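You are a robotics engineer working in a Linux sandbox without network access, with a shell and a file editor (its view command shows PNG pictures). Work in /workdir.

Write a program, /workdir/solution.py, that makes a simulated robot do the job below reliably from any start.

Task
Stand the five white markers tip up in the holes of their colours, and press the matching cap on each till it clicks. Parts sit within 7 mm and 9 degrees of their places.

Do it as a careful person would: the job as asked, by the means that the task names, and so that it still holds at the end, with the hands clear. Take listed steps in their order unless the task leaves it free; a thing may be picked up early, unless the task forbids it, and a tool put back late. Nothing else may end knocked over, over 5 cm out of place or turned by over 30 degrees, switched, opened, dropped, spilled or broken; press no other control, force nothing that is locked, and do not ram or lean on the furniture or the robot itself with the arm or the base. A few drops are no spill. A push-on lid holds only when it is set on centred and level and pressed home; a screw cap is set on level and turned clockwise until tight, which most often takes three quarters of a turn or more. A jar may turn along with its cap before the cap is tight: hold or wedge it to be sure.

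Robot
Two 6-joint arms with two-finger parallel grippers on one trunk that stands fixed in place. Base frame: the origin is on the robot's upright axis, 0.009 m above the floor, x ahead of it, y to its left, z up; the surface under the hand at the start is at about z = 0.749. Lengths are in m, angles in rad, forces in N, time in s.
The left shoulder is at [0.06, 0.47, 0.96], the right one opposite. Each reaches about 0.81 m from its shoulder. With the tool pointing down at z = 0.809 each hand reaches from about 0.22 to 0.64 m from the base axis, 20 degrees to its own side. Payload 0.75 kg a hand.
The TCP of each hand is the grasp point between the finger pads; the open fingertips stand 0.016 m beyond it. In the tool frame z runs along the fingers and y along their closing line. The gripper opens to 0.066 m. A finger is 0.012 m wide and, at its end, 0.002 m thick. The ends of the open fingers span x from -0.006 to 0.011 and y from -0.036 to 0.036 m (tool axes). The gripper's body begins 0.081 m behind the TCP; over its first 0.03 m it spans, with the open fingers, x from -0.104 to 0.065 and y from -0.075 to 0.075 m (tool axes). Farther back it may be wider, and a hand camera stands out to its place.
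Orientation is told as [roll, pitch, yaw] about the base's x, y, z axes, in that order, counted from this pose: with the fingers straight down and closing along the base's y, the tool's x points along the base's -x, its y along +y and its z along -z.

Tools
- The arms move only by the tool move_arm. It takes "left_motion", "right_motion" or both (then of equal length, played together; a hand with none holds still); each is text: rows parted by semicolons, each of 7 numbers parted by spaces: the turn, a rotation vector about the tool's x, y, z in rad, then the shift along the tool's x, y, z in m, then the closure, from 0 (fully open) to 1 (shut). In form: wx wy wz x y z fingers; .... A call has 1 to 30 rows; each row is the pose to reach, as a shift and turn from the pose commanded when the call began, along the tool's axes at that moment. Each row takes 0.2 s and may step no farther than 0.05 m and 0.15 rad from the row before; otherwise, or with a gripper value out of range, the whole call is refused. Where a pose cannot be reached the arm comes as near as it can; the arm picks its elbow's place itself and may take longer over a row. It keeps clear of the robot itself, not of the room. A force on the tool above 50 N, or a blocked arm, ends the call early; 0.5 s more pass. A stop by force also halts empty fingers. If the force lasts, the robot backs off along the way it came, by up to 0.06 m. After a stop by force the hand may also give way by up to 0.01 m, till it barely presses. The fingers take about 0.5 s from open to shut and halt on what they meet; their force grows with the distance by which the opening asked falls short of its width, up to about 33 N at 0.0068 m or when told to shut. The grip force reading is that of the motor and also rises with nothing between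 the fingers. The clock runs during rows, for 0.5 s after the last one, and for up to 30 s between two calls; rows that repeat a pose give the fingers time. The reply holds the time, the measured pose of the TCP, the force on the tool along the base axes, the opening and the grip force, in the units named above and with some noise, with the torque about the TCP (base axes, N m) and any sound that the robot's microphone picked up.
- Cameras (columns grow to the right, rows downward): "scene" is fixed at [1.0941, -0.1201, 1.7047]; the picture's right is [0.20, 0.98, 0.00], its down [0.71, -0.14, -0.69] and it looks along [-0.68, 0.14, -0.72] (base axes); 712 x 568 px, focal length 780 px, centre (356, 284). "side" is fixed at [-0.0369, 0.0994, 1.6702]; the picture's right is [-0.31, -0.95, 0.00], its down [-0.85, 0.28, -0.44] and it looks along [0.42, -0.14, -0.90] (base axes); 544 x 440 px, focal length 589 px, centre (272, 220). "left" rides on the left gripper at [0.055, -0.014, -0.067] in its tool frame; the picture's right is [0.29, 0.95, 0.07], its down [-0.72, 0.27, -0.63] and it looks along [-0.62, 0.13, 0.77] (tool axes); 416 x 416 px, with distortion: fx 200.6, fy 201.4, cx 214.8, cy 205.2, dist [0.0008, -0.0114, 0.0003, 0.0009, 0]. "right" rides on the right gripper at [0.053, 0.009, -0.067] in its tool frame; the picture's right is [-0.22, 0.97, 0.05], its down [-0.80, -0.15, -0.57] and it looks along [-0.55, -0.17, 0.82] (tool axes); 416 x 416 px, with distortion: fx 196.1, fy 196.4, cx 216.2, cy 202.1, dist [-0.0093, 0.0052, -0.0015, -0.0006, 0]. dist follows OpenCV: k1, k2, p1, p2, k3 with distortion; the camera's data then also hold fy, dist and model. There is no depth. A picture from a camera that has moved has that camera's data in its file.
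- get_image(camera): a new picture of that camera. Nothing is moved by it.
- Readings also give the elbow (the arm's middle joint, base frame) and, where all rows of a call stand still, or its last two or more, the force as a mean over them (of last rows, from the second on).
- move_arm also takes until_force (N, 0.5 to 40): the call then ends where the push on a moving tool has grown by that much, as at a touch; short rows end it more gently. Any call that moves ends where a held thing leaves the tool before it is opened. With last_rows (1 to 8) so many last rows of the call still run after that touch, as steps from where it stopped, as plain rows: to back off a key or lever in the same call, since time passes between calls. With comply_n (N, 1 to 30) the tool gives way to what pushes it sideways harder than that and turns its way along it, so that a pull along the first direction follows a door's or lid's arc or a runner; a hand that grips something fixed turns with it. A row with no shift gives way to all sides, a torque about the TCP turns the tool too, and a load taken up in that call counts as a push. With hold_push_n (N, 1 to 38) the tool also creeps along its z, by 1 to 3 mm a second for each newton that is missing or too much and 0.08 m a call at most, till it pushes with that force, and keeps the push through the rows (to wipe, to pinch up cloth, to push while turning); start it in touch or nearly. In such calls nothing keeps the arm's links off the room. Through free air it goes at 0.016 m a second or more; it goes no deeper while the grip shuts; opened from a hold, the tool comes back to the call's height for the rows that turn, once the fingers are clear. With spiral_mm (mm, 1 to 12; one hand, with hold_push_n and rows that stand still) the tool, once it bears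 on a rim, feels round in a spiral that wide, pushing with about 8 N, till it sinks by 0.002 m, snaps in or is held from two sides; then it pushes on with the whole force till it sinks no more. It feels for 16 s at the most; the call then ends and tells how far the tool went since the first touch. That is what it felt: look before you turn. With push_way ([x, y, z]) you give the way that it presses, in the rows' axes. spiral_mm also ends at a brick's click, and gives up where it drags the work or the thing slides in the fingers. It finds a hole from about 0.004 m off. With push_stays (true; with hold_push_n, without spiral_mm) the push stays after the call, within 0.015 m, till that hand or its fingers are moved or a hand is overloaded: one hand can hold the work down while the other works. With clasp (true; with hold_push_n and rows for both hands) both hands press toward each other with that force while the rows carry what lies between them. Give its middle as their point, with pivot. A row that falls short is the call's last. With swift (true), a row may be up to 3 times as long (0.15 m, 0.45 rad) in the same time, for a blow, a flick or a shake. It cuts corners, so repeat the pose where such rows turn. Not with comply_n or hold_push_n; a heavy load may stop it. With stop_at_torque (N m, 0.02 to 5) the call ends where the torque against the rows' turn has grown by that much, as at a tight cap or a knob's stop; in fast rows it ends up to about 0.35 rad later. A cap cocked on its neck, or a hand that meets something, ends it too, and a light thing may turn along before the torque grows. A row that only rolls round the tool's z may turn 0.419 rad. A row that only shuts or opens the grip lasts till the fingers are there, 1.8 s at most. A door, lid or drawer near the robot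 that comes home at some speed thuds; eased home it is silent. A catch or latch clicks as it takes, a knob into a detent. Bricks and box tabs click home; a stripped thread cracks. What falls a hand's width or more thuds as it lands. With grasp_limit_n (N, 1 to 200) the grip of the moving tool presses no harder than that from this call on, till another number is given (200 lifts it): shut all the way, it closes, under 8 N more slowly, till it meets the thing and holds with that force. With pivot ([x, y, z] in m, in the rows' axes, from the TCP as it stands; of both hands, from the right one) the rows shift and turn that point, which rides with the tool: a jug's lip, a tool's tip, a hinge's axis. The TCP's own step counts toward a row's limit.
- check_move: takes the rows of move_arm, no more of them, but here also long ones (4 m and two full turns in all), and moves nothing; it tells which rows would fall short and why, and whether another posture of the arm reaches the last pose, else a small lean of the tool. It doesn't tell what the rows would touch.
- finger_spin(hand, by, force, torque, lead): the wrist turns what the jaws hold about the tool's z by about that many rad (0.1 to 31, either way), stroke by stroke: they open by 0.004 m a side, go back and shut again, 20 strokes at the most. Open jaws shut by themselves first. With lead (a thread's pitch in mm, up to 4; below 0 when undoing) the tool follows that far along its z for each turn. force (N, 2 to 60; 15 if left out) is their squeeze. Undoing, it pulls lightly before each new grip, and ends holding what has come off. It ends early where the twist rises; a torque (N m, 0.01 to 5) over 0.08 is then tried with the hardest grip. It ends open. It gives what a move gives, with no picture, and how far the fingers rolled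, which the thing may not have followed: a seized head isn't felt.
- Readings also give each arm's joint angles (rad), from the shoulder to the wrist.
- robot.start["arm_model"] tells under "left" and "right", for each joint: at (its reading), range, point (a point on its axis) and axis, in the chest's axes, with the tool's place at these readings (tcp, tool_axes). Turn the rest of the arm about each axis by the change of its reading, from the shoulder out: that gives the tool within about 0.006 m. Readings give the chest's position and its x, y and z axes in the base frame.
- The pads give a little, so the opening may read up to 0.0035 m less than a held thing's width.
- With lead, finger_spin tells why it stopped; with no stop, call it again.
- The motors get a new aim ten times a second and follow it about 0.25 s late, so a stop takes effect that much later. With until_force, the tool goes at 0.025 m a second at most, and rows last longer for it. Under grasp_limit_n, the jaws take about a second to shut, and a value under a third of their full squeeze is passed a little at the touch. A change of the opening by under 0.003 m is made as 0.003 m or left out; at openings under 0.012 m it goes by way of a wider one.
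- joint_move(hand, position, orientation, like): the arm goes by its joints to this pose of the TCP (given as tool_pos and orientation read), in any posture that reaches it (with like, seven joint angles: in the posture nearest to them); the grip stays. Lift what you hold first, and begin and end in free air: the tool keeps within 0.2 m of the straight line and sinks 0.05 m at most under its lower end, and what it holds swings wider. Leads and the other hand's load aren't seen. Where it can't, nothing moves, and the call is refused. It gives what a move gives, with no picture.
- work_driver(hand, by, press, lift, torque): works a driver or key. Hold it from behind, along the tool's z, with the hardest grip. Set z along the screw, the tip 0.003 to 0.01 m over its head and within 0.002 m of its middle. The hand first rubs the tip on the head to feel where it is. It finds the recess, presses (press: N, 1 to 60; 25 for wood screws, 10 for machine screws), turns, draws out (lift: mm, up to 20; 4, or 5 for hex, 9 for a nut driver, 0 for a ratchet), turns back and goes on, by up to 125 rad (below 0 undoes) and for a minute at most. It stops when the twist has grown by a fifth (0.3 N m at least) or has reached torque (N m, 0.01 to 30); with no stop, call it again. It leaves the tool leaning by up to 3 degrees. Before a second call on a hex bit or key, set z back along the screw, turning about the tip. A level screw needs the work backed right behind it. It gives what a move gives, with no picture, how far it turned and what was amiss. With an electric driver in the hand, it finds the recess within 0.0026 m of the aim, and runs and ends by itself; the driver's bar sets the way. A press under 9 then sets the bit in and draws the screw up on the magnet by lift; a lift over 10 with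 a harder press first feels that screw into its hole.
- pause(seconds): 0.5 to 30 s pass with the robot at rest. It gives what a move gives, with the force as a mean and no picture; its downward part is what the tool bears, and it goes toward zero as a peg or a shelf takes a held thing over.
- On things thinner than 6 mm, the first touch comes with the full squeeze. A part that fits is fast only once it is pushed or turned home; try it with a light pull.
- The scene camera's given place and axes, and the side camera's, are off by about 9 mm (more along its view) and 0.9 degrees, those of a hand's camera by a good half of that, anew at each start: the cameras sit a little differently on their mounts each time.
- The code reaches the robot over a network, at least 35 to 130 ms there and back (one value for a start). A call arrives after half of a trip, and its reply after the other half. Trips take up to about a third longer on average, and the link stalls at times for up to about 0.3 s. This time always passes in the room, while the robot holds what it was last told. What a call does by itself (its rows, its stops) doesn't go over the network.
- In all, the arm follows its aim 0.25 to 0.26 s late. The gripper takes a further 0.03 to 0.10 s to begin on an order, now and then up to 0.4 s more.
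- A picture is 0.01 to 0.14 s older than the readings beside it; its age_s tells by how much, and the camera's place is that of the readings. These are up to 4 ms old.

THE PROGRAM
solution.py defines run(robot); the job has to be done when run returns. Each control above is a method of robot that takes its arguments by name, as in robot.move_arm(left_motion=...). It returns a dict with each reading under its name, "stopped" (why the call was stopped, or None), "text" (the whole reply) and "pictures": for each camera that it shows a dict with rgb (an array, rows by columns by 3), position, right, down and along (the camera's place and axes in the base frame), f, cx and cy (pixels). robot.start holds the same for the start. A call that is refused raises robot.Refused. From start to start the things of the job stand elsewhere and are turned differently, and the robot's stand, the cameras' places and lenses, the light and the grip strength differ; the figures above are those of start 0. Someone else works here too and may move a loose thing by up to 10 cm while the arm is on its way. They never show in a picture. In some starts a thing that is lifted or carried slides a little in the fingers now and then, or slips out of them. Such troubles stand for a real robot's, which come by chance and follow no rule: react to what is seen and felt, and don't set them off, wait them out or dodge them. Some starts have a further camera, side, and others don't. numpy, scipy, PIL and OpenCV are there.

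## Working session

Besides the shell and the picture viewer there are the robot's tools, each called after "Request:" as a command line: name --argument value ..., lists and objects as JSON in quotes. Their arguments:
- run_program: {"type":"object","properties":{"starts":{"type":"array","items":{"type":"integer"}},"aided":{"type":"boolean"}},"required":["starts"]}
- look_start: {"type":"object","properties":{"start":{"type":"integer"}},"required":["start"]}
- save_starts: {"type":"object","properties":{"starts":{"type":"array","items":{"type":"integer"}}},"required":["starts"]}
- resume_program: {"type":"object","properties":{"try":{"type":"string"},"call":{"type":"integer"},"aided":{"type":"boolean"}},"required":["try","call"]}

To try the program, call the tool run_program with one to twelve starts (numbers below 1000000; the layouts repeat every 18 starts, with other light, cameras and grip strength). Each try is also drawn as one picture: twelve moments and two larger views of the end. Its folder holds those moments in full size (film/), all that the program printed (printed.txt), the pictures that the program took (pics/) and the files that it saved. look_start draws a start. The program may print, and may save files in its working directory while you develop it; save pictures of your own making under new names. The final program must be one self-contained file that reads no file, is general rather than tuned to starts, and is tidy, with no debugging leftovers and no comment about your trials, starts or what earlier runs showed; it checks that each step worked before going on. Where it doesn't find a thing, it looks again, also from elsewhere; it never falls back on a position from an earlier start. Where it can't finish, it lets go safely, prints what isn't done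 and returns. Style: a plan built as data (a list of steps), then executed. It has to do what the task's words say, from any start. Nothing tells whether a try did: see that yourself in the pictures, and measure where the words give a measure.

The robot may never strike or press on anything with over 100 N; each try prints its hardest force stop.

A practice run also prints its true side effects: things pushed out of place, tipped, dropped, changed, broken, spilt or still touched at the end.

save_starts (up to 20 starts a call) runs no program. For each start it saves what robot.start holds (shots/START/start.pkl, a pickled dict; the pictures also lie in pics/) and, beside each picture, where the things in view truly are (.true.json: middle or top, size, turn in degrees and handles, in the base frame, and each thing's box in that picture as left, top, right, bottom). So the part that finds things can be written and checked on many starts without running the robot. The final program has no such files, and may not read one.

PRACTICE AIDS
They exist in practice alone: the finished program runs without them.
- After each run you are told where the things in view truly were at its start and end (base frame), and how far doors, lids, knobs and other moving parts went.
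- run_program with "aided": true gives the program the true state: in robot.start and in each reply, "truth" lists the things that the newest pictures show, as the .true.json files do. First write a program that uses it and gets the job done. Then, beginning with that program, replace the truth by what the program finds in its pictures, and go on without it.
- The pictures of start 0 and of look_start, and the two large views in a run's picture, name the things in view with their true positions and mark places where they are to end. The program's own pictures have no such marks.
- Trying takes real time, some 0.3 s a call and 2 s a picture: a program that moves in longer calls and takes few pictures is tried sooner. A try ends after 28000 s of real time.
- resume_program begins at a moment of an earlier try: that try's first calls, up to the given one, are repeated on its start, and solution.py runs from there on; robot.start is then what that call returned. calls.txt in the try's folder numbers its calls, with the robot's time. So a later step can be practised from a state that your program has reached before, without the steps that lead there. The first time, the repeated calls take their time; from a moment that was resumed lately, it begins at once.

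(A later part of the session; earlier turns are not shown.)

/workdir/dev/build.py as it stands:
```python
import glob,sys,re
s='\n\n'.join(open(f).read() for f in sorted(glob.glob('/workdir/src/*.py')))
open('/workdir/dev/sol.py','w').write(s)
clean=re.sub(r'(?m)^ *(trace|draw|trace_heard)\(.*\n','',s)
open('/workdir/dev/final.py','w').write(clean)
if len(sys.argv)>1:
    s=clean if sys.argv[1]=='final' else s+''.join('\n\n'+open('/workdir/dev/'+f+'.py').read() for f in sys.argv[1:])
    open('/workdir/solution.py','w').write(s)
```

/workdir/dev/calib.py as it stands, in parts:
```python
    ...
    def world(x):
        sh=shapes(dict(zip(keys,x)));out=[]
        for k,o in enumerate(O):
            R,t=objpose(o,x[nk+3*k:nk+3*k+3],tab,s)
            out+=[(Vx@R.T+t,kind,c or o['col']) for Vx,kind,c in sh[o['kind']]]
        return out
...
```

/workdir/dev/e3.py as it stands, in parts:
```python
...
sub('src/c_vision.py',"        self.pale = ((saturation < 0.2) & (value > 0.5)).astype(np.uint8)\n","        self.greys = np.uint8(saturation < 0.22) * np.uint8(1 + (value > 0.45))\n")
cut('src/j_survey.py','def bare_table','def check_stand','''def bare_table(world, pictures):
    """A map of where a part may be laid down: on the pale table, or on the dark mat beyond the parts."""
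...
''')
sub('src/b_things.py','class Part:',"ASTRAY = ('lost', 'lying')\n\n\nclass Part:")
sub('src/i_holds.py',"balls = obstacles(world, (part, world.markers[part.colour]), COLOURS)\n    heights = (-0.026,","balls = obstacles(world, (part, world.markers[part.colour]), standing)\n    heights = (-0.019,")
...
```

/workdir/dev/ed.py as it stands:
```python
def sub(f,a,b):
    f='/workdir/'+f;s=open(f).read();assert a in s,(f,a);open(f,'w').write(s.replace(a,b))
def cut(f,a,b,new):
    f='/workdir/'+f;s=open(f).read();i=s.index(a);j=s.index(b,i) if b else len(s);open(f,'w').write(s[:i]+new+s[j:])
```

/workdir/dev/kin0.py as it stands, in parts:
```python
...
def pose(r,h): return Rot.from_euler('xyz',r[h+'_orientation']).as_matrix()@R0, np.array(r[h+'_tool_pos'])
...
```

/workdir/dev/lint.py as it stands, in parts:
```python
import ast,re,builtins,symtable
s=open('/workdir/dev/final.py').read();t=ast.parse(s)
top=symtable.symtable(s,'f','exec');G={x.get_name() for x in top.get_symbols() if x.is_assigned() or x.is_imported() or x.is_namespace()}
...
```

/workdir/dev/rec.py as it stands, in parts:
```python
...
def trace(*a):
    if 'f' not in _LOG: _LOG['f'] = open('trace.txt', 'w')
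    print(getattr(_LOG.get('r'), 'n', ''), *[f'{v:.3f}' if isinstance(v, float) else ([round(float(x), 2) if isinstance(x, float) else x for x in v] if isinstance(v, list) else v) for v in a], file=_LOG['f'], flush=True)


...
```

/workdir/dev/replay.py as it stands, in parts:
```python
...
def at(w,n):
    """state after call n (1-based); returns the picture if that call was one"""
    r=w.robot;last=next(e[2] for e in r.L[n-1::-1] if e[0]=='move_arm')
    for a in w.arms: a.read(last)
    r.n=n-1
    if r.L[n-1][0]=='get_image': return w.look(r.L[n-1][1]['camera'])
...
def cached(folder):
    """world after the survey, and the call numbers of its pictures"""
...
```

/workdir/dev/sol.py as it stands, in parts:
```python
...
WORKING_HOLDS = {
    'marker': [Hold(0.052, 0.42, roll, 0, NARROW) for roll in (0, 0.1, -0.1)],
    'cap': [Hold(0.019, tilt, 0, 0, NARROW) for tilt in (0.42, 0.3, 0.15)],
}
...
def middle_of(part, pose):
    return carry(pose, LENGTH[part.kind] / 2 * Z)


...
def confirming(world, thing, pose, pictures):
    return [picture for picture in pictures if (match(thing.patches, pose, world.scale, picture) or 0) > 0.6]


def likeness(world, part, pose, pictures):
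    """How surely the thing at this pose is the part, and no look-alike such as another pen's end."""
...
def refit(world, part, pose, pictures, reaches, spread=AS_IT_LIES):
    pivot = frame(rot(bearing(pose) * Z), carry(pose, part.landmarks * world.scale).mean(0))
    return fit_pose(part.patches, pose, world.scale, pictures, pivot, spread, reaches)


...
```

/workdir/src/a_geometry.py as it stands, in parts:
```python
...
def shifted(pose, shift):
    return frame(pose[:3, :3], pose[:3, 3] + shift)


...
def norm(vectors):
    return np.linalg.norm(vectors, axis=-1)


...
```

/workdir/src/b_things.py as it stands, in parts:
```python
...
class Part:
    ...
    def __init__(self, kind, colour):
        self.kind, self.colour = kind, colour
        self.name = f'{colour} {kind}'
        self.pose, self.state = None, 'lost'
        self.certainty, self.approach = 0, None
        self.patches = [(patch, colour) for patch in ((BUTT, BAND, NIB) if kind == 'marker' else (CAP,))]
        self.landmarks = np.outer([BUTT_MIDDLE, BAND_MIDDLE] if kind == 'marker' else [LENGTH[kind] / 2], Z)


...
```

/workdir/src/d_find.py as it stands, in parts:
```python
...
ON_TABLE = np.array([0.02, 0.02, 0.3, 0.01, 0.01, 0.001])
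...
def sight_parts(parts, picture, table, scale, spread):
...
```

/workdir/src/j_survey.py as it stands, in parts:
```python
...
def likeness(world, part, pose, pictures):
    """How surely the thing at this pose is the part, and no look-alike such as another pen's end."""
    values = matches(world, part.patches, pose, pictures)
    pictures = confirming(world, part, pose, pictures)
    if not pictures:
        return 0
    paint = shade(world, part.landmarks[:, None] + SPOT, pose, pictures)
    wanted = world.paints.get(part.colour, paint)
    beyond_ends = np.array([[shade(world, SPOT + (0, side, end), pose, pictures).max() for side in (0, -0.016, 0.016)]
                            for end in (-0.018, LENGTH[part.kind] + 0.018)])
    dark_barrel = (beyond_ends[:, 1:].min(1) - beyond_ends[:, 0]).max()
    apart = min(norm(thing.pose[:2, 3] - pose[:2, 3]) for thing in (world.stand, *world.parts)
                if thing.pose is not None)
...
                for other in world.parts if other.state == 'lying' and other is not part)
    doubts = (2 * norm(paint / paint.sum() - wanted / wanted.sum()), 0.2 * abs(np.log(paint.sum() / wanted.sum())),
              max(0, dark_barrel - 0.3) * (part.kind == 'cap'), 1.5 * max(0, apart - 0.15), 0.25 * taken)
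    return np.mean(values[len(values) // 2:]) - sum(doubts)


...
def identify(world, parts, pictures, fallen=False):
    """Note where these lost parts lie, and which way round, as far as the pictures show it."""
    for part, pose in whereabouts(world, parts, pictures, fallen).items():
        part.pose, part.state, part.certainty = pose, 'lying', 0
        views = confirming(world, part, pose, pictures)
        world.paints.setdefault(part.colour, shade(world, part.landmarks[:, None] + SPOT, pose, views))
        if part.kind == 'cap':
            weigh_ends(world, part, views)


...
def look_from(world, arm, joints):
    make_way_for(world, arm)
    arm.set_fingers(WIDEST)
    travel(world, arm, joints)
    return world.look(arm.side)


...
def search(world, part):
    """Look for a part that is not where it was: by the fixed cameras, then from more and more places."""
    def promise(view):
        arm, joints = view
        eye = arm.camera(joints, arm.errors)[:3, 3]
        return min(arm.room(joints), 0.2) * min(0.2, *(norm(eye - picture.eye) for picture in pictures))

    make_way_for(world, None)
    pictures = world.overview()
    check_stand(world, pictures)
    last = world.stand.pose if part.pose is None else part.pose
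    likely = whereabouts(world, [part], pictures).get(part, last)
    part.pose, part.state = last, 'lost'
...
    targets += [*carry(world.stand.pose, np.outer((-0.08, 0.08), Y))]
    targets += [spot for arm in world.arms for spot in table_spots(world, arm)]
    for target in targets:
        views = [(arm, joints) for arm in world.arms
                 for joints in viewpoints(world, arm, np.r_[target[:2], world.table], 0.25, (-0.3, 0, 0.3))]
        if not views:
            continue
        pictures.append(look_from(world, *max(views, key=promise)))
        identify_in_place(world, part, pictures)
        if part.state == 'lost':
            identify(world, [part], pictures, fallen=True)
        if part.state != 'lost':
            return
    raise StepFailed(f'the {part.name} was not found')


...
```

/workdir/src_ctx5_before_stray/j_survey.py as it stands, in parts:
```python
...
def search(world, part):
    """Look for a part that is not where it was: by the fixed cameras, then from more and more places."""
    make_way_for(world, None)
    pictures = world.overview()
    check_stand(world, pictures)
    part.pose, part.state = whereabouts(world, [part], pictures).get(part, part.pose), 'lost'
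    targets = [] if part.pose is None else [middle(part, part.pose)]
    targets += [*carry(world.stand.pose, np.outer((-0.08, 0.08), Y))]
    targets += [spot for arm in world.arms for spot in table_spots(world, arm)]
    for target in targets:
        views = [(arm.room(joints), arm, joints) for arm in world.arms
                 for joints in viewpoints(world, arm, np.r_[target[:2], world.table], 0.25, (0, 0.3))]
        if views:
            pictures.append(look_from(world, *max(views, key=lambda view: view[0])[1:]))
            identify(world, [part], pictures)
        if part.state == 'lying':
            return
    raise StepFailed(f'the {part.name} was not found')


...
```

Request:
run_program --starts '[233,234,235,236,237,238,239,240,241,242,243,244]'

```text
start 233: the program ran to its end; ended at 676 s after 514 calls; force stops 0; side effects: none; picture: runs/027_start233/film.png
truly, at the start (base frame, m): marker stand middle [0.543, 0.026, 0.773], turned -167.0 degrees; red brush marker middle [0.432, -0.173, 0.756], turned 102.0 degrees; orange brush marker middle [0.447, 0.143, 0.756], turned -91.0 degrees; green brush marker middle [0.378, 0.026, 0.756], turned -173.0 degrees; blue brush marker middle [0.438, -0.105, 0.756], turned 78.0 degrees; purple brush marker middle [0.458, 0.227, 0.756], turned -121.0 degrees; red marker cap middle [0.439, -0.246, 0.756], turned -142.0 degrees; orange marker cap middle [0.349, -0.258, 0.756], turned -37.0 degrees; green marker cap middle [0.356, 0.288, 0.756], turned -117.0 degrees; blue marker cap middle [0.315, 0.084, 0.756], turned 142.0 degrees; purple marker cap middle [0.503, 0.273, 0.756], turned -101.0 degrees; white thumb nut middle [0.35, -0.389, 0.777], turned -84.0 degrees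; runner cover middle [0.35, -0.391, 0.765], turned -84.0 degrees; refill middle [0.349, -0.387, 0.76], turned -84.0 degrees; purple runner middle [0.35, -0.391, 0.766], turned -84.0 degrees
truly, at the end (base frame, m): marker stand middle [0.544, 0.026, 0.773], turned -168.0 degrees; red brush marker middle [0.618, 0.042, 0.822], turned -156.0 degrees; orange brush marker middle [0.58, 0.035, 0.822], turned -167.0 degrees; green brush marker middle [0.543, 0.025, 0.821], turned -24.0 degrees; blue brush marker middle [0.505, 0.017, 0.82], turned 6.0 degrees; purple brush marker middle [0.468, 0.01, 0.82], turned -170.0 degrees; red marker cap middle [0.617, 0.042, 0.873], turned 131.0 degrees; orange marker cap middle [0.58, 0.035, 0.872], turned -107.0 degrees; green marker cap middle [0.542, 0.025, 0.871], turned 129.0 degrees; blue marker cap middle [0.505, 0.017, 0.871], turned 104.0 degrees; purple marker cap middle [0.467, 0.01, 0.87], turned 102.0 degrees; white thumb nut middle [0.35, -0.389, 0.777], turned -84.0 degrees; runner cover middle [0.35, -0.391, 0.765], turned -84.0 degrees; refill middle [0.349, -0.387, 0.76], turned -84.0 degrees; purple runner middle [0.35, -0.391, 0.766], turned -84.0 degrees; cassette middle [0.515, -0.462, 0.757], turned -132.0 degrees
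truly, parts that move: tape runner roller turns from 0 (shut) to 360 (open) degrees: -0 at the start, -0 to -0 on the way, -0 at the end
Trying to put the red cap on: the red cap is no longer where it was.
All five markers stand in their holes, capped.

start 234: the program ran to its end; ended at 644 s after 469 calls; force stops 0; side effects: none; picture: runs/027_start234/film.png
truly, at the start (base frame, m): marker stand middle [0.422, 0.051, 0.773], turned -91.0 degrees; red brush marker middle [0.396, 0.196, 0.757], turned 95.0 degrees; orange brush marker middle [0.375, -0.184, 0.757], turned 72.0 degrees; green brush marker middle [0.348, 0.244, 0.757], turned -75.0 degrees; blue brush marker middle [0.322, 0.007, 0.757], turned 23.0 degrees; purple brush marker middle [0.416, -0.089, 0.757], turned 90.0 degrees; red marker cap middle [0.489, -0.133, 0.757], turned -6.0 degrees; orange marker cap middle [0.338, 0.281, 0.757], turned 30.0 degrees; green marker cap middle [0.281, -0.03, 0.757], turned 123.0 degrees; blue marker cap middle [0.448, 0.27, 0.757], turned -73.0 degrees; purple marker cap middle [0.483, 0.082, 0.757], turned -79.0 degrees; white thumb nut middle [0.388, -0.387, 0.778], turned -80.0 degrees; runner cover middle [0.388, -0.389, 0.765], turned -80.0 degrees; refill middle [0.388, -0.385, 0.761], turned -80.0 degrees; purple runner middle [0.388, -0.389, 0.767], turned -80.0 degrees; cassette middle [0.486, -0.379, 0.758], turned -88.0 degrees
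truly, at the end (base frame, m): marker stand middle [0.422, 0.051, 0.773], turned -91.0 degrees; red brush marker middle [0.425, 0.13, 0.821], turned -91.0 degrees; orange brush marker middle [0.423, 0.091, 0.821], turned -72.0 degrees; green brush marker middle [0.423, 0.051, 0.821], turned -93.0 degrees; blue brush marker middle [0.422, 0.011, 0.821], turned -92.0 degrees; purple brush marker middle [0.421, -0.027, 0.821], turned -87.0 degrees; red marker cap middle [0.425, 0.13, 0.873], turned -180.0 degrees; orange marker cap middle [0.424, 0.091, 0.873], turned -178.0 degrees; green marker cap middle [0.423, 0.051, 0.873], turned -152.0 degrees; blue marker cap middle [0.422, 0.011, 0.873], turned -178.0 degrees; purple marker cap middle [0.421, -0.027, 0.873], turned 179.0 degrees; white thumb nut middle [0.388, -0.387, 0.778], turned -80.0 degrees; runner cover middle [0.388, -0.389, 0.765], turned -80.0 degrees; refill middle [0.388, -0.385, 0.761], turned -80.0 degrees; purple runner middle [0.388, -0.389, 0.767], turned -80.0 degrees; cassette middle [0.486, -0.379, 0.758], turned -88.0 degrees
truly, parts that move: tape runner roller turns from 0 (shut) to 360 (open) degrees: 0 at the start, 0 to 0 on the way, 0 at the end
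All five markers stand in their holes, capped.

start 235: the program ran to its end; ended at 683 s after 537 calls; force stops 0; side effects: none; picture: runs/027_start235/film.png
truly, at the start (base frame, m): marker stand middle [0.548, 0.132, 0.789], turned 173.0 degrees; red brush marker middle [0.371, 0.09, 0.772], turned -3.0 degrees; orange brush marker middle [0.469, 0.242, 0.772], turned 103.0 degrees; green brush marker middle [0.457, -0.024, 0.772], turned 96.0 degrees; blue brush marker middle [0.497, 0.046, 0.772], turned -106.0 degrees; purple brush marker middle [0.471, 0.333, 0.772], turned 108.0 degrees; red marker cap middle [0.356, -0.173, 0.772], turned -147.0 degrees; orange marker cap middle [0.36, 0.229, 0.772], turned -41.0 degrees; green marker cap middle [0.38, 0.289, 0.772], turned 63.0 degrees; blue marker cap middle [0.344, -0.086, 0.772], turned -113.0 degrees; purple marker cap middle [0.558, 0.317, 0.772], turned 105.0 degrees; sky blue brush end cap middle [0.625, 0.515, 0.772], turned -6.0 degrees; flower print scrap middle [0.683, 0.328, 0.767], turned -157.0 degrees; sky blue marker middle [0.63, 0.558, 0.772], turned -6.0 degrees; slate grey brush end cap middle [0.675, 0.507, 0.772], turned 1.0 degrees; slate grey marker middle [0.674, 0.55, 0.772], turned 1.0 degrees
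truly, at the end (base frame, m): marker stand middle [0.548, 0.132, 0.789], turned 172.0 degrees; red brush marker middle [0.622, 0.122, 0.838], turned -166.0 degrees; orange brush marker middle [0.585, 0.127, 0.837], turned -176.0 degrees; green brush marker middle [0.547, 0.132, 0.837], turned 173.0 degrees; blue brush marker middle [0.51, 0.138, 0.836], turned 172.0 degrees; purple brush marker middle [0.471, 0.142, 0.836], turned 171.0 degrees; red marker cap middle [0.621, 0.122, 0.888], turned 99.0 degrees; orange marker cap middle [0.584, 0.127, 0.887], turned 133.0 degrees; green marker cap middle [0.546, 0.132, 0.887], turned 65.0 degrees; blue marker cap middle [0.509, 0.138, 0.886], turned -108.0 degrees; purple marker cap middle [0.47, 0.142, 0.886], turned 55.0 degrees; white thumb nut middle [0.405, -0.351, 0.794], turned -47.0 degrees; runner cover middle [0.407, -0.353, 0.781], turned -47.0 degrees; refill middle [0.404, -0.349, 0.776], turned -47.0 degrees; purple runner middle [0.407, -0.353, 0.783], turned -47.0 degrees; cassette middle [0.524, -0.34, 0.774], turned -47.0 degrees
truly, parts that move: tape runner roller turns from 0 (shut) to 360 (open) degrees: 0 at the start, 0 to 0 on the way, 0 at the end
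All five markers stand in their holes, capped.

start 236: the program ran to its end; ended at 686 s after 548 calls; force stops 0; side effects: none; picture: runs/027_start236/film.png
truly, at the start (base frame, m): marker stand middle [0.4, 0.188, 0.781], turned -84.0 degrees; red brush marker middle [0.359, 0.041, 0.765], turned -85.0 degrees; orange brush marker middle [0.368, -0.01, 0.765], turned 82.0 degrees; green brush marker middle [0.214, 0.258, 0.765], turned 8.0 degrees; blue brush marker middle [0.341, 0.423, 0.765], turned -99.0 degrees; purple brush marker middle [0.328, 0.324, 0.765], turned -70.0 degrees; red marker cap middle [0.269, 0.099, 0.765], turned -90.0 degrees; orange marker cap middle [0.312, -0.056, 0.765], turned -35.0 degrees; green marker cap middle [0.333, 0.223, 0.765], turned -54.0 degrees; blue marker cap middle [0.229, 0.147, 0.765], turned 159.0 degrees; purple marker cap middle [0.283, 0.202, 0.765], turned 10.0 degrees; cassette middle [0.39, -0.213, 0.766], turned -22.0 degrees; flower print scrap middle [0.507, 0.466, 0.76], turned -147.0 degrees; white thumb nut middle [0.326, -0.319, 0.787], turned -37.0 degrees; clear tape runner middle [0.638, 0.005, 0.77], turned -83.0 degrees; runner cover middle [0.328, -0.32, 0.774], turned -37.0 degrees
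truly, at the end (base frame, m): marker stand middle [0.4, 0.188, 0.781], turned -84.0 degrees; red brush marker middle [0.393, 0.266, 0.83], turned -72.0 degrees; orange brush marker middle [0.397, 0.227, 0.83], turned -84.0 degrees; green brush marker middle [0.4, 0.188, 0.83], turned -84.0 degrees; blue brush marker middle [0.405, 0.149, 0.83], turned -84.0 degrees; purple brush marker middle [0.409, 0.109, 0.83], turned -84.0 degrees; red marker cap middle [0.393, 0.266, 0.882], turned -162.0 degrees; orange marker cap middle [0.397, 0.227, 0.882], turned -163.0 degrees; green marker cap middle [0.4, 0.188, 0.882], turned -173.0 degrees; blue marker cap middle [0.405, 0.149, 0.882], turned -173.0 degrees; purple marker cap middle [0.409, 0.109, 0.882], turned -175.0 degrees; white thumb nut middle [0.326, -0.319, 0.787], turned -37.0 degrees; runner cover middle [0.328, -0.32, 0.774], turned -37.0 degrees; refill middle [0.324, -0.318, 0.769], turned -37.0 degrees; purple runner middle [0.328, -0.32, 0.776], turned -37.0 degrees; flower print scrap middle [0.507, 0.466, 0.76], turned -147.0 degrees
truly, parts that move: tape runner roller turns from 0 (shut) to 360 (open) degrees: -0 at the start, -0 to -0 on the way, -0 at the end
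Trying to stand the orange marker in its hole: the orange marker is no longer where it was.
All five markers stand in their holes, capped.

start 237: the program ran to its end; ended at 731 s after 513 calls; force stops 0; side effects: none; picture: runs/027_start237/film.png
truly, at the start (base frame, m): marker stand middle [0.517, 0.137, 0.776], turned -16.0 degrees; red brush marker middle [0.366, 0.092, 0.759], turned -174.0 degrees; orange brush marker middle [0.418, -0.053, 0.759], turned -71.0 degrees; green brush marker middle [0.462, 0.062, 0.759], turned -93.0 degrees; blue brush marker middle [0.42, 0.293, 0.759], turned -85.0 degrees; purple brush marker middle [0.416, 0.25, 0.759], turned -84.0 degrees; red marker cap middle [0.525, -0.063, 0.759], turned 139.0 degrees; orange marker cap middle [0.475, 0.431, 0.759], turned 3.0 degrees; green marker cap middle [0.414, 0.368, 0.759], turned -180.0 degrees; blue marker cap middle [0.424, -0.139, 0.759], turned -40.0 degrees; purple marker cap middle [0.319, 0.155, 0.759], turned -151.0 degrees; flower print scrap middle [0.619, 0.373, 0.754], turned -146.0 degrees; sky blue brush end cap middle [0.552, 0.571, 0.759], turned 3.0 degrees; white thumb nut middle [0.422, -0.299, 0.781], turned -111.0 degrees; trial print card middle [0.657, 0.428, 0.754], turned -10.0 degrees; light yellow fine end cap middle [0.678, 0.369, 0.761], turned -137.0 degrees
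truly, at the end (base frame, m): marker stand middle [0.517, 0.137, 0.776], turned -16.0 degrees; red brush marker middle [0.442, 0.157, 0.823], turned 165.0 degrees; orange brush marker middle [0.479, 0.147, 0.823], turned 164.0 degrees; green brush marker middle [0.516, 0.136, 0.824], turned 164.0 degrees; blue brush marker middle [0.553, 0.126, 0.824], turned 164.0 degrees; purple brush marker middle [0.59, 0.115, 0.825], turned -175.0 degrees; red marker cap middle [0.441, 0.157, 0.873], turned 48.0 degrees; orange marker cap middle [0.478, 0.147, 0.874], turned 72.0 degrees; green marker cap middle [0.515, 0.136, 0.874], turned 140.0 degrees; blue marker cap middle [0.552, 0.126, 0.875], turned 81.0 degrees; purple marker cap middle [0.59, 0.115, 0.875], turned 97.0 degrees; white thumb nut middle [0.422, -0.299, 0.781], turned -111.0 degrees; runner cover middle [0.421, -0.301, 0.768], turned -111.0 degrees; refill middle [0.423, -0.296, 0.763], turned -111.0 degrees; purple runner middle [0.421, -0.301, 0.769], turned -111.0 degrees; sky blue brush end cap middle [0.552, 0.571, 0.759], turned 3.0 degrees
truly, parts that move: tape runner roller turns from 0 (shut) to 360 (open) degrees: 0 at the start, 0 to 0 on the way, 0 at the end
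All five markers stand in their holes, capped.

start 238: the program ran to its end; ended at 772 s after 564 calls; force stops 0; side effects: none; picture: runs/027_start238/film.png
truly, at the start (base frame, m): marker stand middle [0.46, 0.112, 0.786], turned -87.0 degrees; red brush marker middle [0.473, -0.042, 0.77], turned -95.0 degrees; orange brush marker middle [0.429, 0.24, 0.77], turned -85.0 degrees; green brush marker middle [0.402, 0.269, 0.77], turned -86.0 degrees; blue brush marker middle [0.434, -0.078, 0.77], turned -84.0 degrees; purple brush marker middle [0.388, 0.141, 0.77], turned -161.0 degrees; red marker cap middle [0.337, -0.089, 0.77], turned -48.0 degrees; orange marker cap middle [0.39, 0.001, 0.77], turned 179.0 degrees; green marker cap middle [0.38, 0.347, 0.77], turned -146.0 degrees; blue marker cap middle [0.544, -0.091, 0.77], turned -146.0 degrees; purple marker cap middle [0.349, 0.057, 0.77], turned -132.0 degrees; flower print scrap middle [0.616, 0.359, 0.764], turned -148.0 degrees; sky blue brush end cap middle [0.533, 0.534, 0.77], turned 2.0 degrees; light yellow fine end cap middle [0.673, 0.354, 0.772], turned -139.0 degrees; trial print card middle [0.656, 0.412, 0.765], turned -13.0 degrees; slate grey brush end cap middle [0.583, 0.533, 0.77], turned 9.0 degrees
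truly, at the end (base frame, m): marker stand middle [0.46, 0.112, 0.786], turned -87.0 degrees; red brush marker middle [0.456, 0.192, 0.835], turned -85.0 degrees; orange brush marker middle [0.458, 0.15, 0.835], turned -86.0 degrees; green brush marker middle [0.461, 0.112, 0.835], turned -85.0 degrees; blue brush marker middle [0.463, 0.072, 0.835], turned -75.0 degrees; purple brush marker middle [0.466, 0.033, 0.835], turned -87.0 degrees; red marker cap middle [0.456, 0.192, 0.888], turned -180.0 degrees; orange marker cap middle [0.458, 0.15, 0.888], turned -131.0 degrees; green marker cap middle [0.461, 0.112, 0.888], turned -166.0 degrees; blue marker cap middle [0.463, 0.072, 0.888], turned 172.0 degrees; purple marker cap middle [0.466, 0.033, 0.888], turned -169.0 degrees; white thumb nut middle [0.393, -0.359, 0.793], turned -55.0 degrees; runner cover middle [0.395, -0.361, 0.779], turned -55.0 degrees; refill middle [0.392, -0.357, 0.774], turned -55.0 degrees; purple runner middle [0.395, -0.361, 0.781], turned -55.0 degrees; sky blue brush end cap middle [0.533, 0.534, 0.77], turned 2.0 degrees
truly, parts that move: tape runner roller turns from 0 (shut) to 360 (open) degrees: 0 at the start, 0 to 0 on the way, 0 at the end
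All five markers stand in their holes, capped.

start 239: the program ran to its end; ended at 645 s after 474 calls; force stops 0; side effects: none; picture: runs/027_start239/film.png
truly, at the start (base frame, m): marker stand middle [0.471, 0.019, 0.775], turned -80.0 degrees; red brush marker middle [0.444, -0.109, 0.759], turned -91.0 degrees; orange brush marker middle [0.409, -0.177, 0.759], turned 97.0 degrees; green brush marker middle [0.377, 0.186, 0.759], turned -84.0 degrees; blue brush marker middle [0.424, 0.236, 0.759], turned -95.0 degrees; purple brush marker middle [0.397, 0.066, 0.759], turned -3.0 degrees; red marker cap middle [0.399, -0.067, 0.759], turned 24.0 degrees; orange marker cap middle [0.48, 0.332, 0.759], turned -78.0 degrees; green marker cap middle [0.47, -0.265, 0.759], turned 84.0 degrees; blue marker cap middle [0.321, -0.161, 0.759], turned 104.0 degrees; purple marker cap middle [0.325, 0.08, 0.759], turned 63.0 degrees; white thumb nut middle [0.354, -0.447, 0.782], turned -89.0 degrees; runner cover middle [0.354, -0.449, 0.769], turned -89.0 degrees; refill middle [0.354, -0.444, 0.764], turned -89.0 degrees; purple runner middle [0.354, -0.449, 0.77], turned -89.0 degrees; cassette middle [0.512, -0.397, 0.76], turned -99.0 degrees
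truly, at the end (base frame, m): marker stand middle [0.47, 0.018, 0.775], turned -79.0 degrees; red brush marker middle [0.457, 0.094, 0.823], turned -67.0 degrees; orange brush marker middle [0.464, 0.055, 0.823], turned -80.0 degrees; green brush marker middle [0.471, 0.019, 0.823], turned -86.0 degrees; blue brush marker middle [0.478, -0.02, 0.823], turned -88.0 degrees; purple brush marker middle [0.485, -0.058, 0.823], turned -78.0 degrees; red marker cap middle [0.457, 0.094, 0.873], turned 143.0 degrees; orange marker cap middle [0.464, 0.055, 0.873], turned 169.0 degrees; green marker cap middle [0.471, 0.019, 0.873], turned -174.0 degrees; blue marker cap middle [0.478, -0.02, 0.873], turned -119.0 degrees; purple marker cap middle [0.485, -0.058, 0.873], turned 154.0 degrees; white thumb nut middle [0.354, -0.447, 0.782], turned -89.0 degrees; runner cover middle [0.354, -0.449, 0.769], turned -89.0 degrees; refill middle [0.354, -0.444, 0.764], turned -89.0 degrees; purple runner middle [0.354, -0.449, 0.77], turned -89.0 degrees; cassette middle [0.512, -0.397, 0.76], turned -99.0 degrees
All five markers stand in their holes, capped.

start 240: the program ran to its end; ended at 508 s after 401 calls; force stops 0; side effects: none; picture: runs/027_start240/film.png
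truly, at the start (base frame, m): marker stand middle [0.433, 0.219, 0.791], turned -174.0 degrees; red brush marker middle [0.365, 0.274, 0.773], turned -98.0 degrees; orange brush marker middle [0.395, 0.339, 0.773], turned -92.0 degrees; green brush marker middle [0.403, 0.02, 0.773], turned 90.0 degrees; blue brush marker middle [0.257, 0.135, 0.773], turned -179.0 degrees; purple brush marker middle [0.388, -0.037, 0.773], turned 82.0 degrees; red marker cap middle [0.455, 0.078, 0.773], turned -23.0 degrees; orange marker cap middle [0.306, 0.372, 0.773], turned 86.0 degrees; green marker cap middle [0.383, 0.064, 0.773], turned 70.0 degrees; blue marker cap middle [0.46, 0.392, 0.773], turned 99.0 degrees; purple marker cap middle [0.382, -0.097, 0.773], turned 111.0 degrees; clear tape runner middle [0.666, -0.07, 0.779], turned -88.0 degrees; white thumb nut middle [0.371, -0.326, 0.797], turned -64.0 degrees; runner cover middle [0.372, -0.328, 0.783], turned -64.0 degrees; happy easter strip middle [0.659, 0.145, 0.768], turned -134.0 degrees; refill middle [0.369, -0.323, 0.778], turned -64.0 degrees
truly, at the end (base frame, m): marker stand middle [0.433, 0.219, 0.791], turned -174.0 degrees; red brush marker middle [0.512, 0.226, 0.841], turned -174.0 degrees; orange brush marker middle [0.471, 0.223, 0.84], turned -174.0 degrees; green brush marker middle [0.432, 0.218, 0.84], turned -174.0 degrees; blue brush marker middle [0.392, 0.214, 0.84], turned -170.0 degrees; purple brush marker middle [0.353, 0.211, 0.839], turned -172.0 degrees; red marker cap middle [0.511, 0.226, 0.893], turned 98.0 degrees; orange marker cap middle [0.47, 0.223, 0.893], turned 96.0 degrees; green marker cap middle [0.432, 0.218, 0.892], turned 145.0 degrees; blue marker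 cap middle [0.392, 0.214, 0.892], turned 90.0 degrees; purple marker cap middle [0.353, 0.211, 0.891], turned -96.0 degrees; white thumb nut middle [0.371, -0.326, 0.797], turned -64.0 degrees; runner cover middle [0.372, -0.328, 0.783], turned -64.0 degrees; refill middle [0.369, -0.323, 0.778], turned -64.0 degrees; purple runner middle [0.372, -0.328, 0.785], turned -64.0 degrees; sky blue brush end cap middle [0.493, 0.567, 0.773], turned -1.0 degrees
All five markers stand in their holes, capped.

start 241: the program ran to its end; ended at 667 s after 489 calls; force stops 0; side effects: none; picture: runs/027_start241/film.png
truly, at the start (base frame, m): marker stand middle [0.495, 0.025, 0.792], turned -91.0 degrees; red brush marker middle [0.305, -0.007, 0.774], turned 10.0 degrees; orange brush marker middle [0.345, 0.162, 0.774], turned -100.0 degrees; green brush marker middle [0.388, 0.116, 0.774], turned -74.0 degrees; blue brush marker middle [0.354, -0.221, 0.774], turned -103.0 degrees; purple brush marker middle [0.429, -0.163, 0.774], turned 99.0 degrees; red marker cap middle [0.34, 0.237, 0.774], turned 73.0 degrees; orange marker cap middle [0.368, -0.064, 0.774], turned -149.0 degrees; green marker cap middle [0.31, -0.112, 0.774], turned -83.0 degrees; blue marker cap middle [0.37, -0.307, 0.774], turned -147.0 degrees; purple marker cap middle [0.506, 0.156, 0.776], turned -178.0 degrees; happy easter strip middle [0.68, -0.019, 0.769], turned -133.0 degrees; flower print scrap middle [0.598, 0.238, 0.769], turned -151.0 degrees; grid paper middle [0.686, 0.01, 0.769], turned -92.0 degrees; sky blue brush end cap middle [0.524, 0.417, 0.774], turned -1.0 degrees
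truly, at the end (base frame, m): marker stand middle [0.495, 0.025, 0.792], turned -91.0 degrees; red brush marker middle [0.494, 0.104, 0.841], turned -88.0 degrees; orange brush marker middle [0.494, 0.065, 0.841], turned -91.0 degrees; green brush marker middle [0.494, 0.024, 0.841], turned -91.0 degrees; blue brush marker middle [0.492, -0.015, 0.841], turned -90.0 degrees; purple brush marker middle [0.493, -0.054, 0.841], turned -92.0 degrees; red marker cap middle [0.492, 0.104, 0.893], turned 179.0 degrees; orange marker cap middle [0.492, 0.065, 0.893], turned -171.0 degrees; green marker cap middle [0.492, 0.024, 0.893], turned 176.0 degrees; blue marker cap middle [0.49, -0.015, 0.893], turned -163.0 degrees; purple marker cap middle [0.491, -0.054, 0.893], turned 164.0 degrees; white thumb nut middle [0.396, -0.459, 0.795], turned -124.0 degrees; runner cover middle [0.395, -0.461, 0.783], turned -124.0 degrees; refill middle [0.397, -0.457, 0.778], turned -124.0 degrees; purple runner middle [0.395, -0.461, 0.784], turned -124.0 degrees; cassette middle [0.494, -0.448, 0.775], turned -129.0 degrees
truly, parts that move: tape runner roller turns from 0 (shut) to 360 (open) degrees: 0 at the start, 0 to 0 on the way, 0 at the end
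All five markers stand in their holes, capped.

start 242: the program ran to its end; ended at 647 s after 511 calls; force stops 0; side effects: none; picture: runs/027_start242/film.png
truly, at the start (base frame, m): marker stand middle [0.451, -0.152, 0.784], turned -92.0 degrees; red brush marker middle [0.44, -0.013, 0.768], turned 84.0 degrees; orange brush marker middle [0.404, 0.106, 0.768], turned -64.0 degrees; green brush marker middle [0.4, -0.353, 0.768], turned -105.0 degrees; blue brush marker middle [0.346, -0.109, 0.768], turned 162.0 degrees; purple brush marker middle [0.396, -0.298, 0.768], turned 93.0 degrees; red marker cap middle [0.304, 0.061, 0.768], turned -155.0 degrees; orange marker cap middle [0.315, -0.264, 0.768], turned 145.0 degrees; green marker cap middle [0.308, -0.2, 0.768], turned 18.0 degrees; blue marker cap middle [0.383, -0.217, 0.768], turned -97.0 degrees; purple marker cap middle [0.398, -0.141, 0.768], turned -91.0 degrees; flower print scrap middle [0.617, 0.077, 0.763], turned -158.0 degrees; sky blue brush end cap middle [0.563, 0.264, 0.768], turned -7.0 degrees; light yellow fine end cap middle [0.674, 0.062, 0.77], turned -148.0 degrees; trial print card middle [0.666, 0.123, 0.763], turned -22.0 degrees; slate grey brush end cap middle [0.613, 0.255, 0.768], turned 0.0 degrees
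truly, at the end (base frame, m): marker stand middle [0.45, -0.153, 0.784], turned -92.0 degrees; red brush marker middle [0.454, -0.074, 0.832], turned -109.0 degrees; orange brush marker middle [0.452, -0.114, 0.832], turned -93.0 degrees; green brush marker middle [0.451, -0.153, 0.832], turned -92.0 degrees; blue brush marker middle [0.449, -0.191, 0.832], turned -91.0 degrees; purple brush marker middle [0.448, -0.23, 0.832], turned -92.0 degrees; red marker cap middle [0.454, -0.074, 0.883], turned 178.0 degrees; orange marker cap middle [0.452, -0.114, 0.883], turned -89.0 degrees; green marker cap middle [0.451, -0.153, 0.883], turned 177.0 degrees; blue marker cap middle [0.449, -0.191, 0.883], turned 179.0 degrees; purple marker cap middle [0.448, -0.23, 0.883], turned 128.0 degrees; white thumb nut middle [0.281, -0.648, 0.789], turned -40.0 degrees; cassette middle [0.454, -0.591, 0.769], turned -145.0 degrees; runner cover middle [0.283, -0.65, 0.777], turned -40.0 degrees; refill middle [0.279, -0.647, 0.772], turned -40.0 degrees; purple runner middle [0.283, -0.65, 0.778], turned -40.0 degrees
All five markers stand in their holes, capped.

start 243: the program ran to its end; ended at 684 s after 504 calls; force stops 0; side effects: none; picture: runs/027_start243/film.png
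truly, at the start (base frame, m): marker stand middle [0.47, 0.188, 0.788], turned -82.0 degrees; red brush marker middle [0.41, -0.025, 0.772], turned 82.0 degrees; orange brush marker middle [0.406, 0.014, 0.772], turned -92.0 degrees; green brush marker middle [0.397, 0.354, 0.772], turned -79.0 degrees; blue brush marker middle [0.395, 0.411, 0.772], turned -76.0 degrees; purple brush marker middle [0.339, 0.197, 0.772], turned -31.0 degrees; red marker cap middle [0.371, -0.091, 0.772], turned 63.0 degrees; orange marker cap middle [0.283, 0.331, 0.772], turned 33.0 degrees; green marker cap middle [0.351, 0.084, 0.772], turned -103.0 degrees; blue marker cap middle [0.399, 0.222, 0.772], turned -105.0 degrees; purple marker cap middle [0.412, 0.08, 0.772], turned 111.0 degrees; white thumb nut middle [0.422, -0.265, 0.794], turned -123.0 degrees; runner cover middle [0.42, -0.267, 0.781], turned -123.0 degrees; refill middle [0.423, -0.263, 0.776], turned -123.0 degrees; purple runner middle [0.42, -0.267, 0.783], turned -123.0 degrees; flower print scrap middle [0.597, 0.43, 0.767], turned -148.0 degrees
truly, at the end (base frame, m): marker stand middle [0.47, 0.188, 0.788], turned -82.0 degrees; red brush marker middle [0.46, 0.265, 0.836], turned -84.0 degrees; orange brush marker middle [0.465, 0.227, 0.836], turned -82.0 degrees; green brush marker middle [0.47, 0.189, 0.836], turned -84.0 degrees; blue brush marker middle [0.475, 0.15, 0.836], turned -83.0 degrees; purple brush marker middle [0.481, 0.112, 0.836], turned -83.0 degrees; red marker cap middle [0.46, 0.265, 0.887], turned -173.0 degrees; orange marker cap middle [0.465, 0.227, 0.887], turned 178.0 degrees; green marker cap middle [0.47, 0.189, 0.887], turned -175.0 degrees; blue marker cap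 middle [0.475, 0.15, 0.887], turned -172.0 degrees; purple marker cap middle [0.481, 0.112, 0.887], turned -171.0 degrees; white thumb nut middle [0.422, -0.265, 0.794], turned -123.0 degrees; runner cover middle [0.42, -0.267, 0.781], turned -123.0 degrees; refill middle [0.423, -0.263, 0.776], turned -123.0 degrees; purple runner middle [0.42, -0.267, 0.783], turned -123.0 degrees; flower print scrap middle [0.597, 0.43, 0.767], turned -148.0 degrees
truly, parts that move: tape runner roller turns from 0 (shut) to 360 (open) degrees: 0 at the start, 0 to 0 on the way, 0 at the end
All five markers stand in their holes, capped.

start 244: the program ran to its end; ended at 687 s after 506 calls; force stops 0; side effects: none; picture: runs/027_start244/film.png
truly, at the start (base frame, m): marker stand middle [0.336, 0.198, 0.771], turned -82.0 degrees; red brush marker middle [0.258, 0.382, 0.755], turned 96.0 degrees; orange brush marker middle [0.3, 0.335, 0.755], turned -94.0 degrees; green brush marker middle [0.334, 0.007, 0.755], turned -76.0 degrees; blue brush marker middle [0.342, 0.056, 0.755], turned 104.0 degrees; purple brush marker middle [0.235, 0.218, 0.755], turned -170.0 degrees; red marker cap middle [0.21, 0.039, 0.755], turned 140.0 degrees; orange marker cap middle [0.285, 0.109, 0.755], turned -97.0 degrees; green marker cap middle [0.279, 0.496, 0.755], turned -169.0 degrees; blue marker cap middle [0.325, -0.056, 0.755], turned 2.0 degrees; purple marker cap middle [0.244, -0.082, 0.755], turned 118.0 degrees; clear tape runner middle [0.596, -0.011, 0.76], turned -84.0 degrees; white thumb nut middle [0.259, -0.319, 0.778], turned -69.0 degrees; runner cover middle [0.26, -0.321, 0.765], turned -69.0 degrees; refill middle [0.258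, -0.316, 0.76], turned -69.0 degrees; purple runner middle [0.26, -0.321, 0.766], turned -69.0 degrees
truly, at the end (base frame, m): marker stand middle [0.335, 0.199, 0.771], turned -82.0 degrees; red brush marker middle [0.325, 0.276, 0.819], turned 117.0 degrees; orange brush marker middle [0.33, 0.237, 0.819], turned 122.0 degrees; green brush marker middle [0.335, 0.2, 0.819], turned 121.0 degrees; blue brush marker middle [0.341, 0.161, 0.819], turned -49.0 degrees; purple brush marker middle [0.347, 0.123, 0.819], turned -51.0 degrees; red marker cap middle [0.325, 0.276, 0.871], turned -171.0 degrees; orange marker cap middle [0.33, 0.237, 0.871], turned -175.0 degrees; green marker cap middle [0.335, 0.2, 0.871], turned -170.0 degrees; blue marker cap middle [0.341, 0.161, 0.871], turned -154.0 degrees; purple marker cap middle [0.347, 0.123, 0.871], turned -155.0 degrees; white thumb nut middle [0.259, -0.319, 0.778], turned -69.0 degrees; runner cover middle [0.26, -0.321, 0.765], turned -69.0 degrees; flower print scrap middle [0.472, 0.451, 0.75], turned -147.0 degrees; refill middle [0.258, -0.316, 0.76], turned -69.0 degrees; sky blue brush end cap middle [0.385, 0.625, 0.755], turned 3.0 degrees
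truly, parts that move: tape runner roller turns from 0 (shut) to 360 (open) degrees: 0 at the start, 0 to 0 on the way, 0 at the end
All five markers stand in their holes, capped.
```

```bash
cd /workdir && python dev/rep.py 027
```

```text
== 027_start233
   283 FAILED put the red cap on the red cap is no longer where it was
   cal 13 12 probes 11222011111 down 34 35 33 33 35 snaps 16 16 8 12 20 cov 1.0 1.0 1.0 1.0 1.0 | 171hole0.58 201hole0.70 292lean0.59 292endsr-1 330lean0.55 375lean0.64 494lean0.58
== 027_start234
   cal 13 13 probes 1111111111 down 33 35 33 35 34 snaps 16 16 16 16 16 cov 1.0 1.0 1.0 0.0 0.0 1.0 1.0 | 400lean0.64
== 027_start235
   cal 13 13 probes 6221611121 down 32 33 34 36 35 snaps 8 12 12 8 8 cov 0.0 1.0 1.0 1.0 1.0 1.0 | 64idrc0.66 308endsr16 311endsr24 341lean0.63 395lean0.69 470lean0.68 519lean0.54
== 027_start236
   119 FAILED stand the orange marker in its hole the orange marker is no longer where it was
  slid 202 stand the green marker [-0.1 -0.5 -2.4  0. ] [0.8 1. ] 15.968
   cal 13 10 probes 10121111111 down 36 35 33 34 34 snaps 20 20 16 16 12 cov 0.3 1.0 1.0 1.0 1.0 1.0 | 127lean0.05 334lean0.64 361idpc0.57 378lean0.56 423lean0.38 475lean0.5 529lean0.58
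== 027_start237
   cal 13 11 probes 2611111111 down 34 28 33 33 34 snaps 16 16 16 16 16 cov 1.0 1.0 1.0 1.0 1.0 | 296lean0.5 359lean0.43 419lean0.43 453lean0.5 494lean0.62
== 027_start238
  slid 203 stand the green marker [-0.6  0.2  1.9 -6.8] [0.9 1. ] 15.984
   cal 13 12 probes 1111111111 down 32 33 34 36 34 snaps 16 16 16 16 16 cov 1.0 1.0 1.0 1.0 0.0 1.0 | 406lean0.67 445lean0.67 502lean0.63 540lean0.67
== 027_start239
   cal 13 13 probes 1112111111 down 34 34 34 34 31 snaps 8 4 8 4 4 cov 1.0 1.0 1.0 1.0 1.0 |
== 027_start240
   105 moved blue cap [ 32.2 178.1   1.3]
   cal 13 11 probes 1111111111 down 32 34 33 35 34 snaps 16 16 16 16 16 cov 1.0 1.0 1.0 1.0 1.0 | 62idrc0.65 92hole0.71 105idbc0.61 188idoc0.47 203hole0.68 267lean0.43 304lean0.46 339lean0.47 377lean0.53
== 027_start241
   cal 13 13 probes 1311111121 down 35 34 33 33 34 snaps 12 16 16 16 20 cov 1.0 1.0 1.0 1.0 1.0 | 95hole0.46 134hole0.62 189hole0.69 358lean0.69 384endsb16 386endsb19 403endsb21 413lean0.66 424lean0.66 464lean0.69
== 027_start242
  slid 330 put the red cap [1.6 0.1 0.7 0.5] [0.7 0.8] 3.634
   cal 13 13 probes 2211211111 down 34 33 35 33 33 snaps 16 20 16 12 16 cov 1.0 1.0 1.0 1.0 1.0 | 97idpc0.67
== 027_start243
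   cal 13 10 probes 1111211111 down 34 33 32 34 33 snaps 16 12 16 16 16 cov 1.0 1.0 1.0 1.0 1.0 | 89hole0.71 107idbc0.6 141hole0.69 332lean0.57 366lean0.63
== 027_start244
   cal 13 11 probes 1111111111 down 34 33 33 34 33 snaps 4 8 16 16 12 cov 1.0 1.0 1.0 1.0 1.0 | 204hole0.71 264endsg21 334lean0.57
```

```bash
cd /workdir && rm -rf src_ctx6_a && cp -r src src_run027 && cd dev && cat > t_alike.py <<'EOF'
from replay import *
for folder in sys.argv[1:]:
    w,N=cached(folder);P=[at(w,n) for n in N];F=[p for p in P if p.camera in w.fixed];H=[p for p in P if p.camera not in w.fixed]
    S={p:sight_parts(w.caps.values(),p,w.table,w.scale,ON_TABLE) for p in P};out=[];true=[]
    for c in w.caps.values():
        best=(0,)
        for h in H:
            places=[]
            for s in sorted((s for p in F+[h] for s in S[p] if s.thing is c),key=lambda s:-s.quality):
                m=middle_of(c,s.pose)
                if all(norm(m-middle_of(c,q))>.008 for q in places): places.append(s.pose)
            for q in places[:6]:
                d=norm(middle_of(c,q)-middle_of(c,c.pose))
                if d<.02 and not confirming(w,c,c.pose,[h]): continue
                q=refit(w,c,q,F+[h],(3,2,2));v=likeness(w,c,q,F+[h])
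                if d<.02: true.append(v)
                else: best=max(best,(round(float(v),2),round(float(d),2),len(confirming(w,c,q,[h]))))
        if best[0]>.48: out.append((c.colour,best))
    print(folder[-3:],out,'true',np.percentile(true,[0,5,50])*100,flush=True)
EOF
(timeout 560 python t_alike.py ../runs/027_start{233,235,237,239,241,243} & timeout 560 python t_alike.py ../runs/027_start{240,234,236,238,242,244}; wait)
```

```text
233 [('blue', (0.6, 0.46, 1))] true [76.1 80.5 90. ]
240 [('orange', (0.61, 0.38, 1)), ('blue', (0.68, 0.18, 1)), ('purple', (0.5, 0.21, 1))] true [73.7 76.4 82.8]
235 [('red', (0.5, 0.31, 1)), ('orange', (0.63, 0.44, 1)), ('blue', (0.69, 0.67, 0))] true [56.2 67.5 92.2]
234 [('blue', (0.66, 0.23, 1))] true [69.4 77.1 85.2]
237 [('blue', (0.65, 0.74, 1))] true [-117.    65.5   78.5]
236 [('orange', (0.56, 0.58, 1))] true [64.9 77.6 83.3]
239 [('red', (0.56, 0.48, 1)), ('orange', (0.58, 0.28, 1)), ('blue', (0.77, 0.67, 1))] true [-113.6   81.8   87.4]
238 [('blue', (0.61, 0.64, 1))] true [71.4 75.1 85.8]
241 [('orange', (0.6, 0.45, 1)), ('blue', (0.58, 0.18, 0)), ('purple', (0.58, 0.61, 0))] true [71.8 76.4 85. ]
242 [('orange', (0.59, 0.53, 1))] true [70.3 74.2 87.1]
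243 [('green', (0.63, 0.3, 1))] true [73.3 77.  86.8]
244 [('red', (0.56, 0.35, 1)), ('blue', (0.59, 0.71, 1))] true [71.5 76.6 86.8]
```

```bash
cd /workdir && cat > /tmp/e.py <<'EOF'
import sys; sys.path.insert(0,'/workdir/dev')
from ed import *
cut('src/j_survey.py','    doubts = (','    return np.mean(values[','''    strayed = norm((middle_of(part, pose) - middle_of(part, part.pose))[:2]) if part.ever_seen else 0
    doubts = (2 * norm(paint / paint.sum() - wanted / wanted.sum()), 0.2 * abs(np.log(paint.sum() / wanted.sum())),
              max(0, dark_barrel - 0.3) * (part.kind == 'cap'), 0.25 * taken,
              1.5 * max(0, apart - 0.15), 1.5 * np.clip(strayed - 0.12, 0, 0.14))
''')
sub('src/j_survey.py',"part.pose, part.state, part.certainty = pose, 'lying', 0","part.pose, part.state, part.certainty, part.ever_seen = pose, 'lying', 0, True")
sub('src/b_things.py',"self.pose, self.state = None, 'lost'","self.pose, self.state, self.ever_seen = None, 'lost', False")
sub('src/j_survey.py','''        if not views:
            continue
        pictures.append(look_from(world, *max(views, key=promise)))
''','''        if views:
            pictures.append(look_from(world, *max(views, key=promise)))
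        if not views or len(pictures) < len(world.fixed) + 3:
            continue
''')
EOF
python /tmp/e.py; python dev/build.py rec m1 m3; python dev/lint.py | grep -v shadows; awk 'length>120 {print FNR": "$0}' dev/final.py; sed -n '/^def likeness/,/^def reversed_cap/p;/^def search/,/^def keep_track/p' dev/final.py
```

```text
unused globals set()
unused attrs {'__init__'}
def likeness(world, part, pose, pictures):
    """How surely the thing at this pose is the part, and no look-alike such as another pen's end."""
    values = matches(world, part.patches, pose, pictures)
    pictures = confirming(world, part, pose, pictures)
    if not pictures:
        return 0
    paint = shade(world, part.landmarks[:, None] + SPOT, pose, pictures)
    wanted = world.paints.get(part.colour, paint)
    beyond_ends = np.array([[shade(world, SPOT + (0, side, end), pose, pictures).max() for side in (0, -0.016, 0.016)]
                            for end in (-0.018, LENGTH[part.kind] + 0.018)])
    dark_barrel = (beyond_ends[:, 1:].min(1) - beyond_ends[:, 0]).max()
    apart = min(norm(thing.pose[:2, 3] - pose[:2, 3]) for thing in (world.stand, *world.parts)
                if thing.pose is not None)
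    taken = any(norm(carry(other.pose, other.landmarks) - middle_of(part, pose)).min() < 0.012
                for other in world.parts if other.state == 'lying' and other is not part)
    strayed = norm((middle_of(part, pose) - middle_of(part, part.pose))[:2]) if part.ever_seen else 0
    doubts = (2 * norm(paint / paint.sum() - wanted / wanted.sum()), 0.2 * abs(np.log(paint.sum() / wanted.sum())),
              max(0, dark_barrel - 0.3) * (part.kind == 'cap'), 0.25 * taken,
              1.5 * max(0, apart - 0.15), 1.5 * np.clip(strayed - 0.12, 0, 0.14))
    return np.mean(values[len(values) // 2:]) - sum(doubts)


def reversed_cap(world, pose):
def search(world, part):
    """Look for a part that is not where it was: by the fixed cameras, then from more and more places."""
    def promise(view):
        arm, joints = view
        eye = arm.camera(joints, arm.errors)[:3, 3]
        return min(arm.room(joints), 0.2) * min(0.2, *(norm(eye - picture.eye) for picture in pictures))

    make_way_for(world, None)
    pictures = world.overview()
    check_stand(world, pictures)
    last = world.stand.pose if part.pose is None else part.pose
    likely = whereabouts(world, [part], pictures).get(part, last)
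    part.pose, part.state = last, 'lost'
    targets = [middle_of(part, pose) for pose in (likely, last, last)]
    targets += [*carry(world.stand.pose, np.outer((-0.08, 0.08), Y))]
    targets += [spot for arm in world.arms for spot in table_spots(world, arm)]
    for target in targets:
        views = [(arm, joints) for arm in world.arms
                 for joints in viewpoints(world, arm, np.r_[target[:2], world.table], 0.25, (-0.3, 0, 0.3))]
        if views:
            pictures.append(look_from(world, *max(views, key=promise)))
        if not views or len(pictures) < len(world.fixed) + 3:
            continue
        identify_in_place(world, part, pictures)
        if part.state == 'lost':
            identify(world, [part], pictures, fallen=True)
        if part.state != 'lost':
            return
    raise StepFailed(f'the {part.name} was not found')


def keep_track(world):
```

```bash
cd /workdir && cat > dev/m5.py <<'EOF'
_take = take
_S = set()


def take(world, part, arm, hold):
    _take(world, part, arm, hold)
    if part.kind not in _S and hold in WORKING_HOLDS[part.kind] and world.stand.pose[1, 3] < 0.06:
        _S.add(part.kind)
        trace('FAILED SHIFT belief of the stand')
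        world.stand.pose = shifted(world.stand.pose, (-0.05, 0.04, 0))
EOF
python dev/build.py rec m1 m3 m5 && python -c "import solution"
```

```text
(no output)
```

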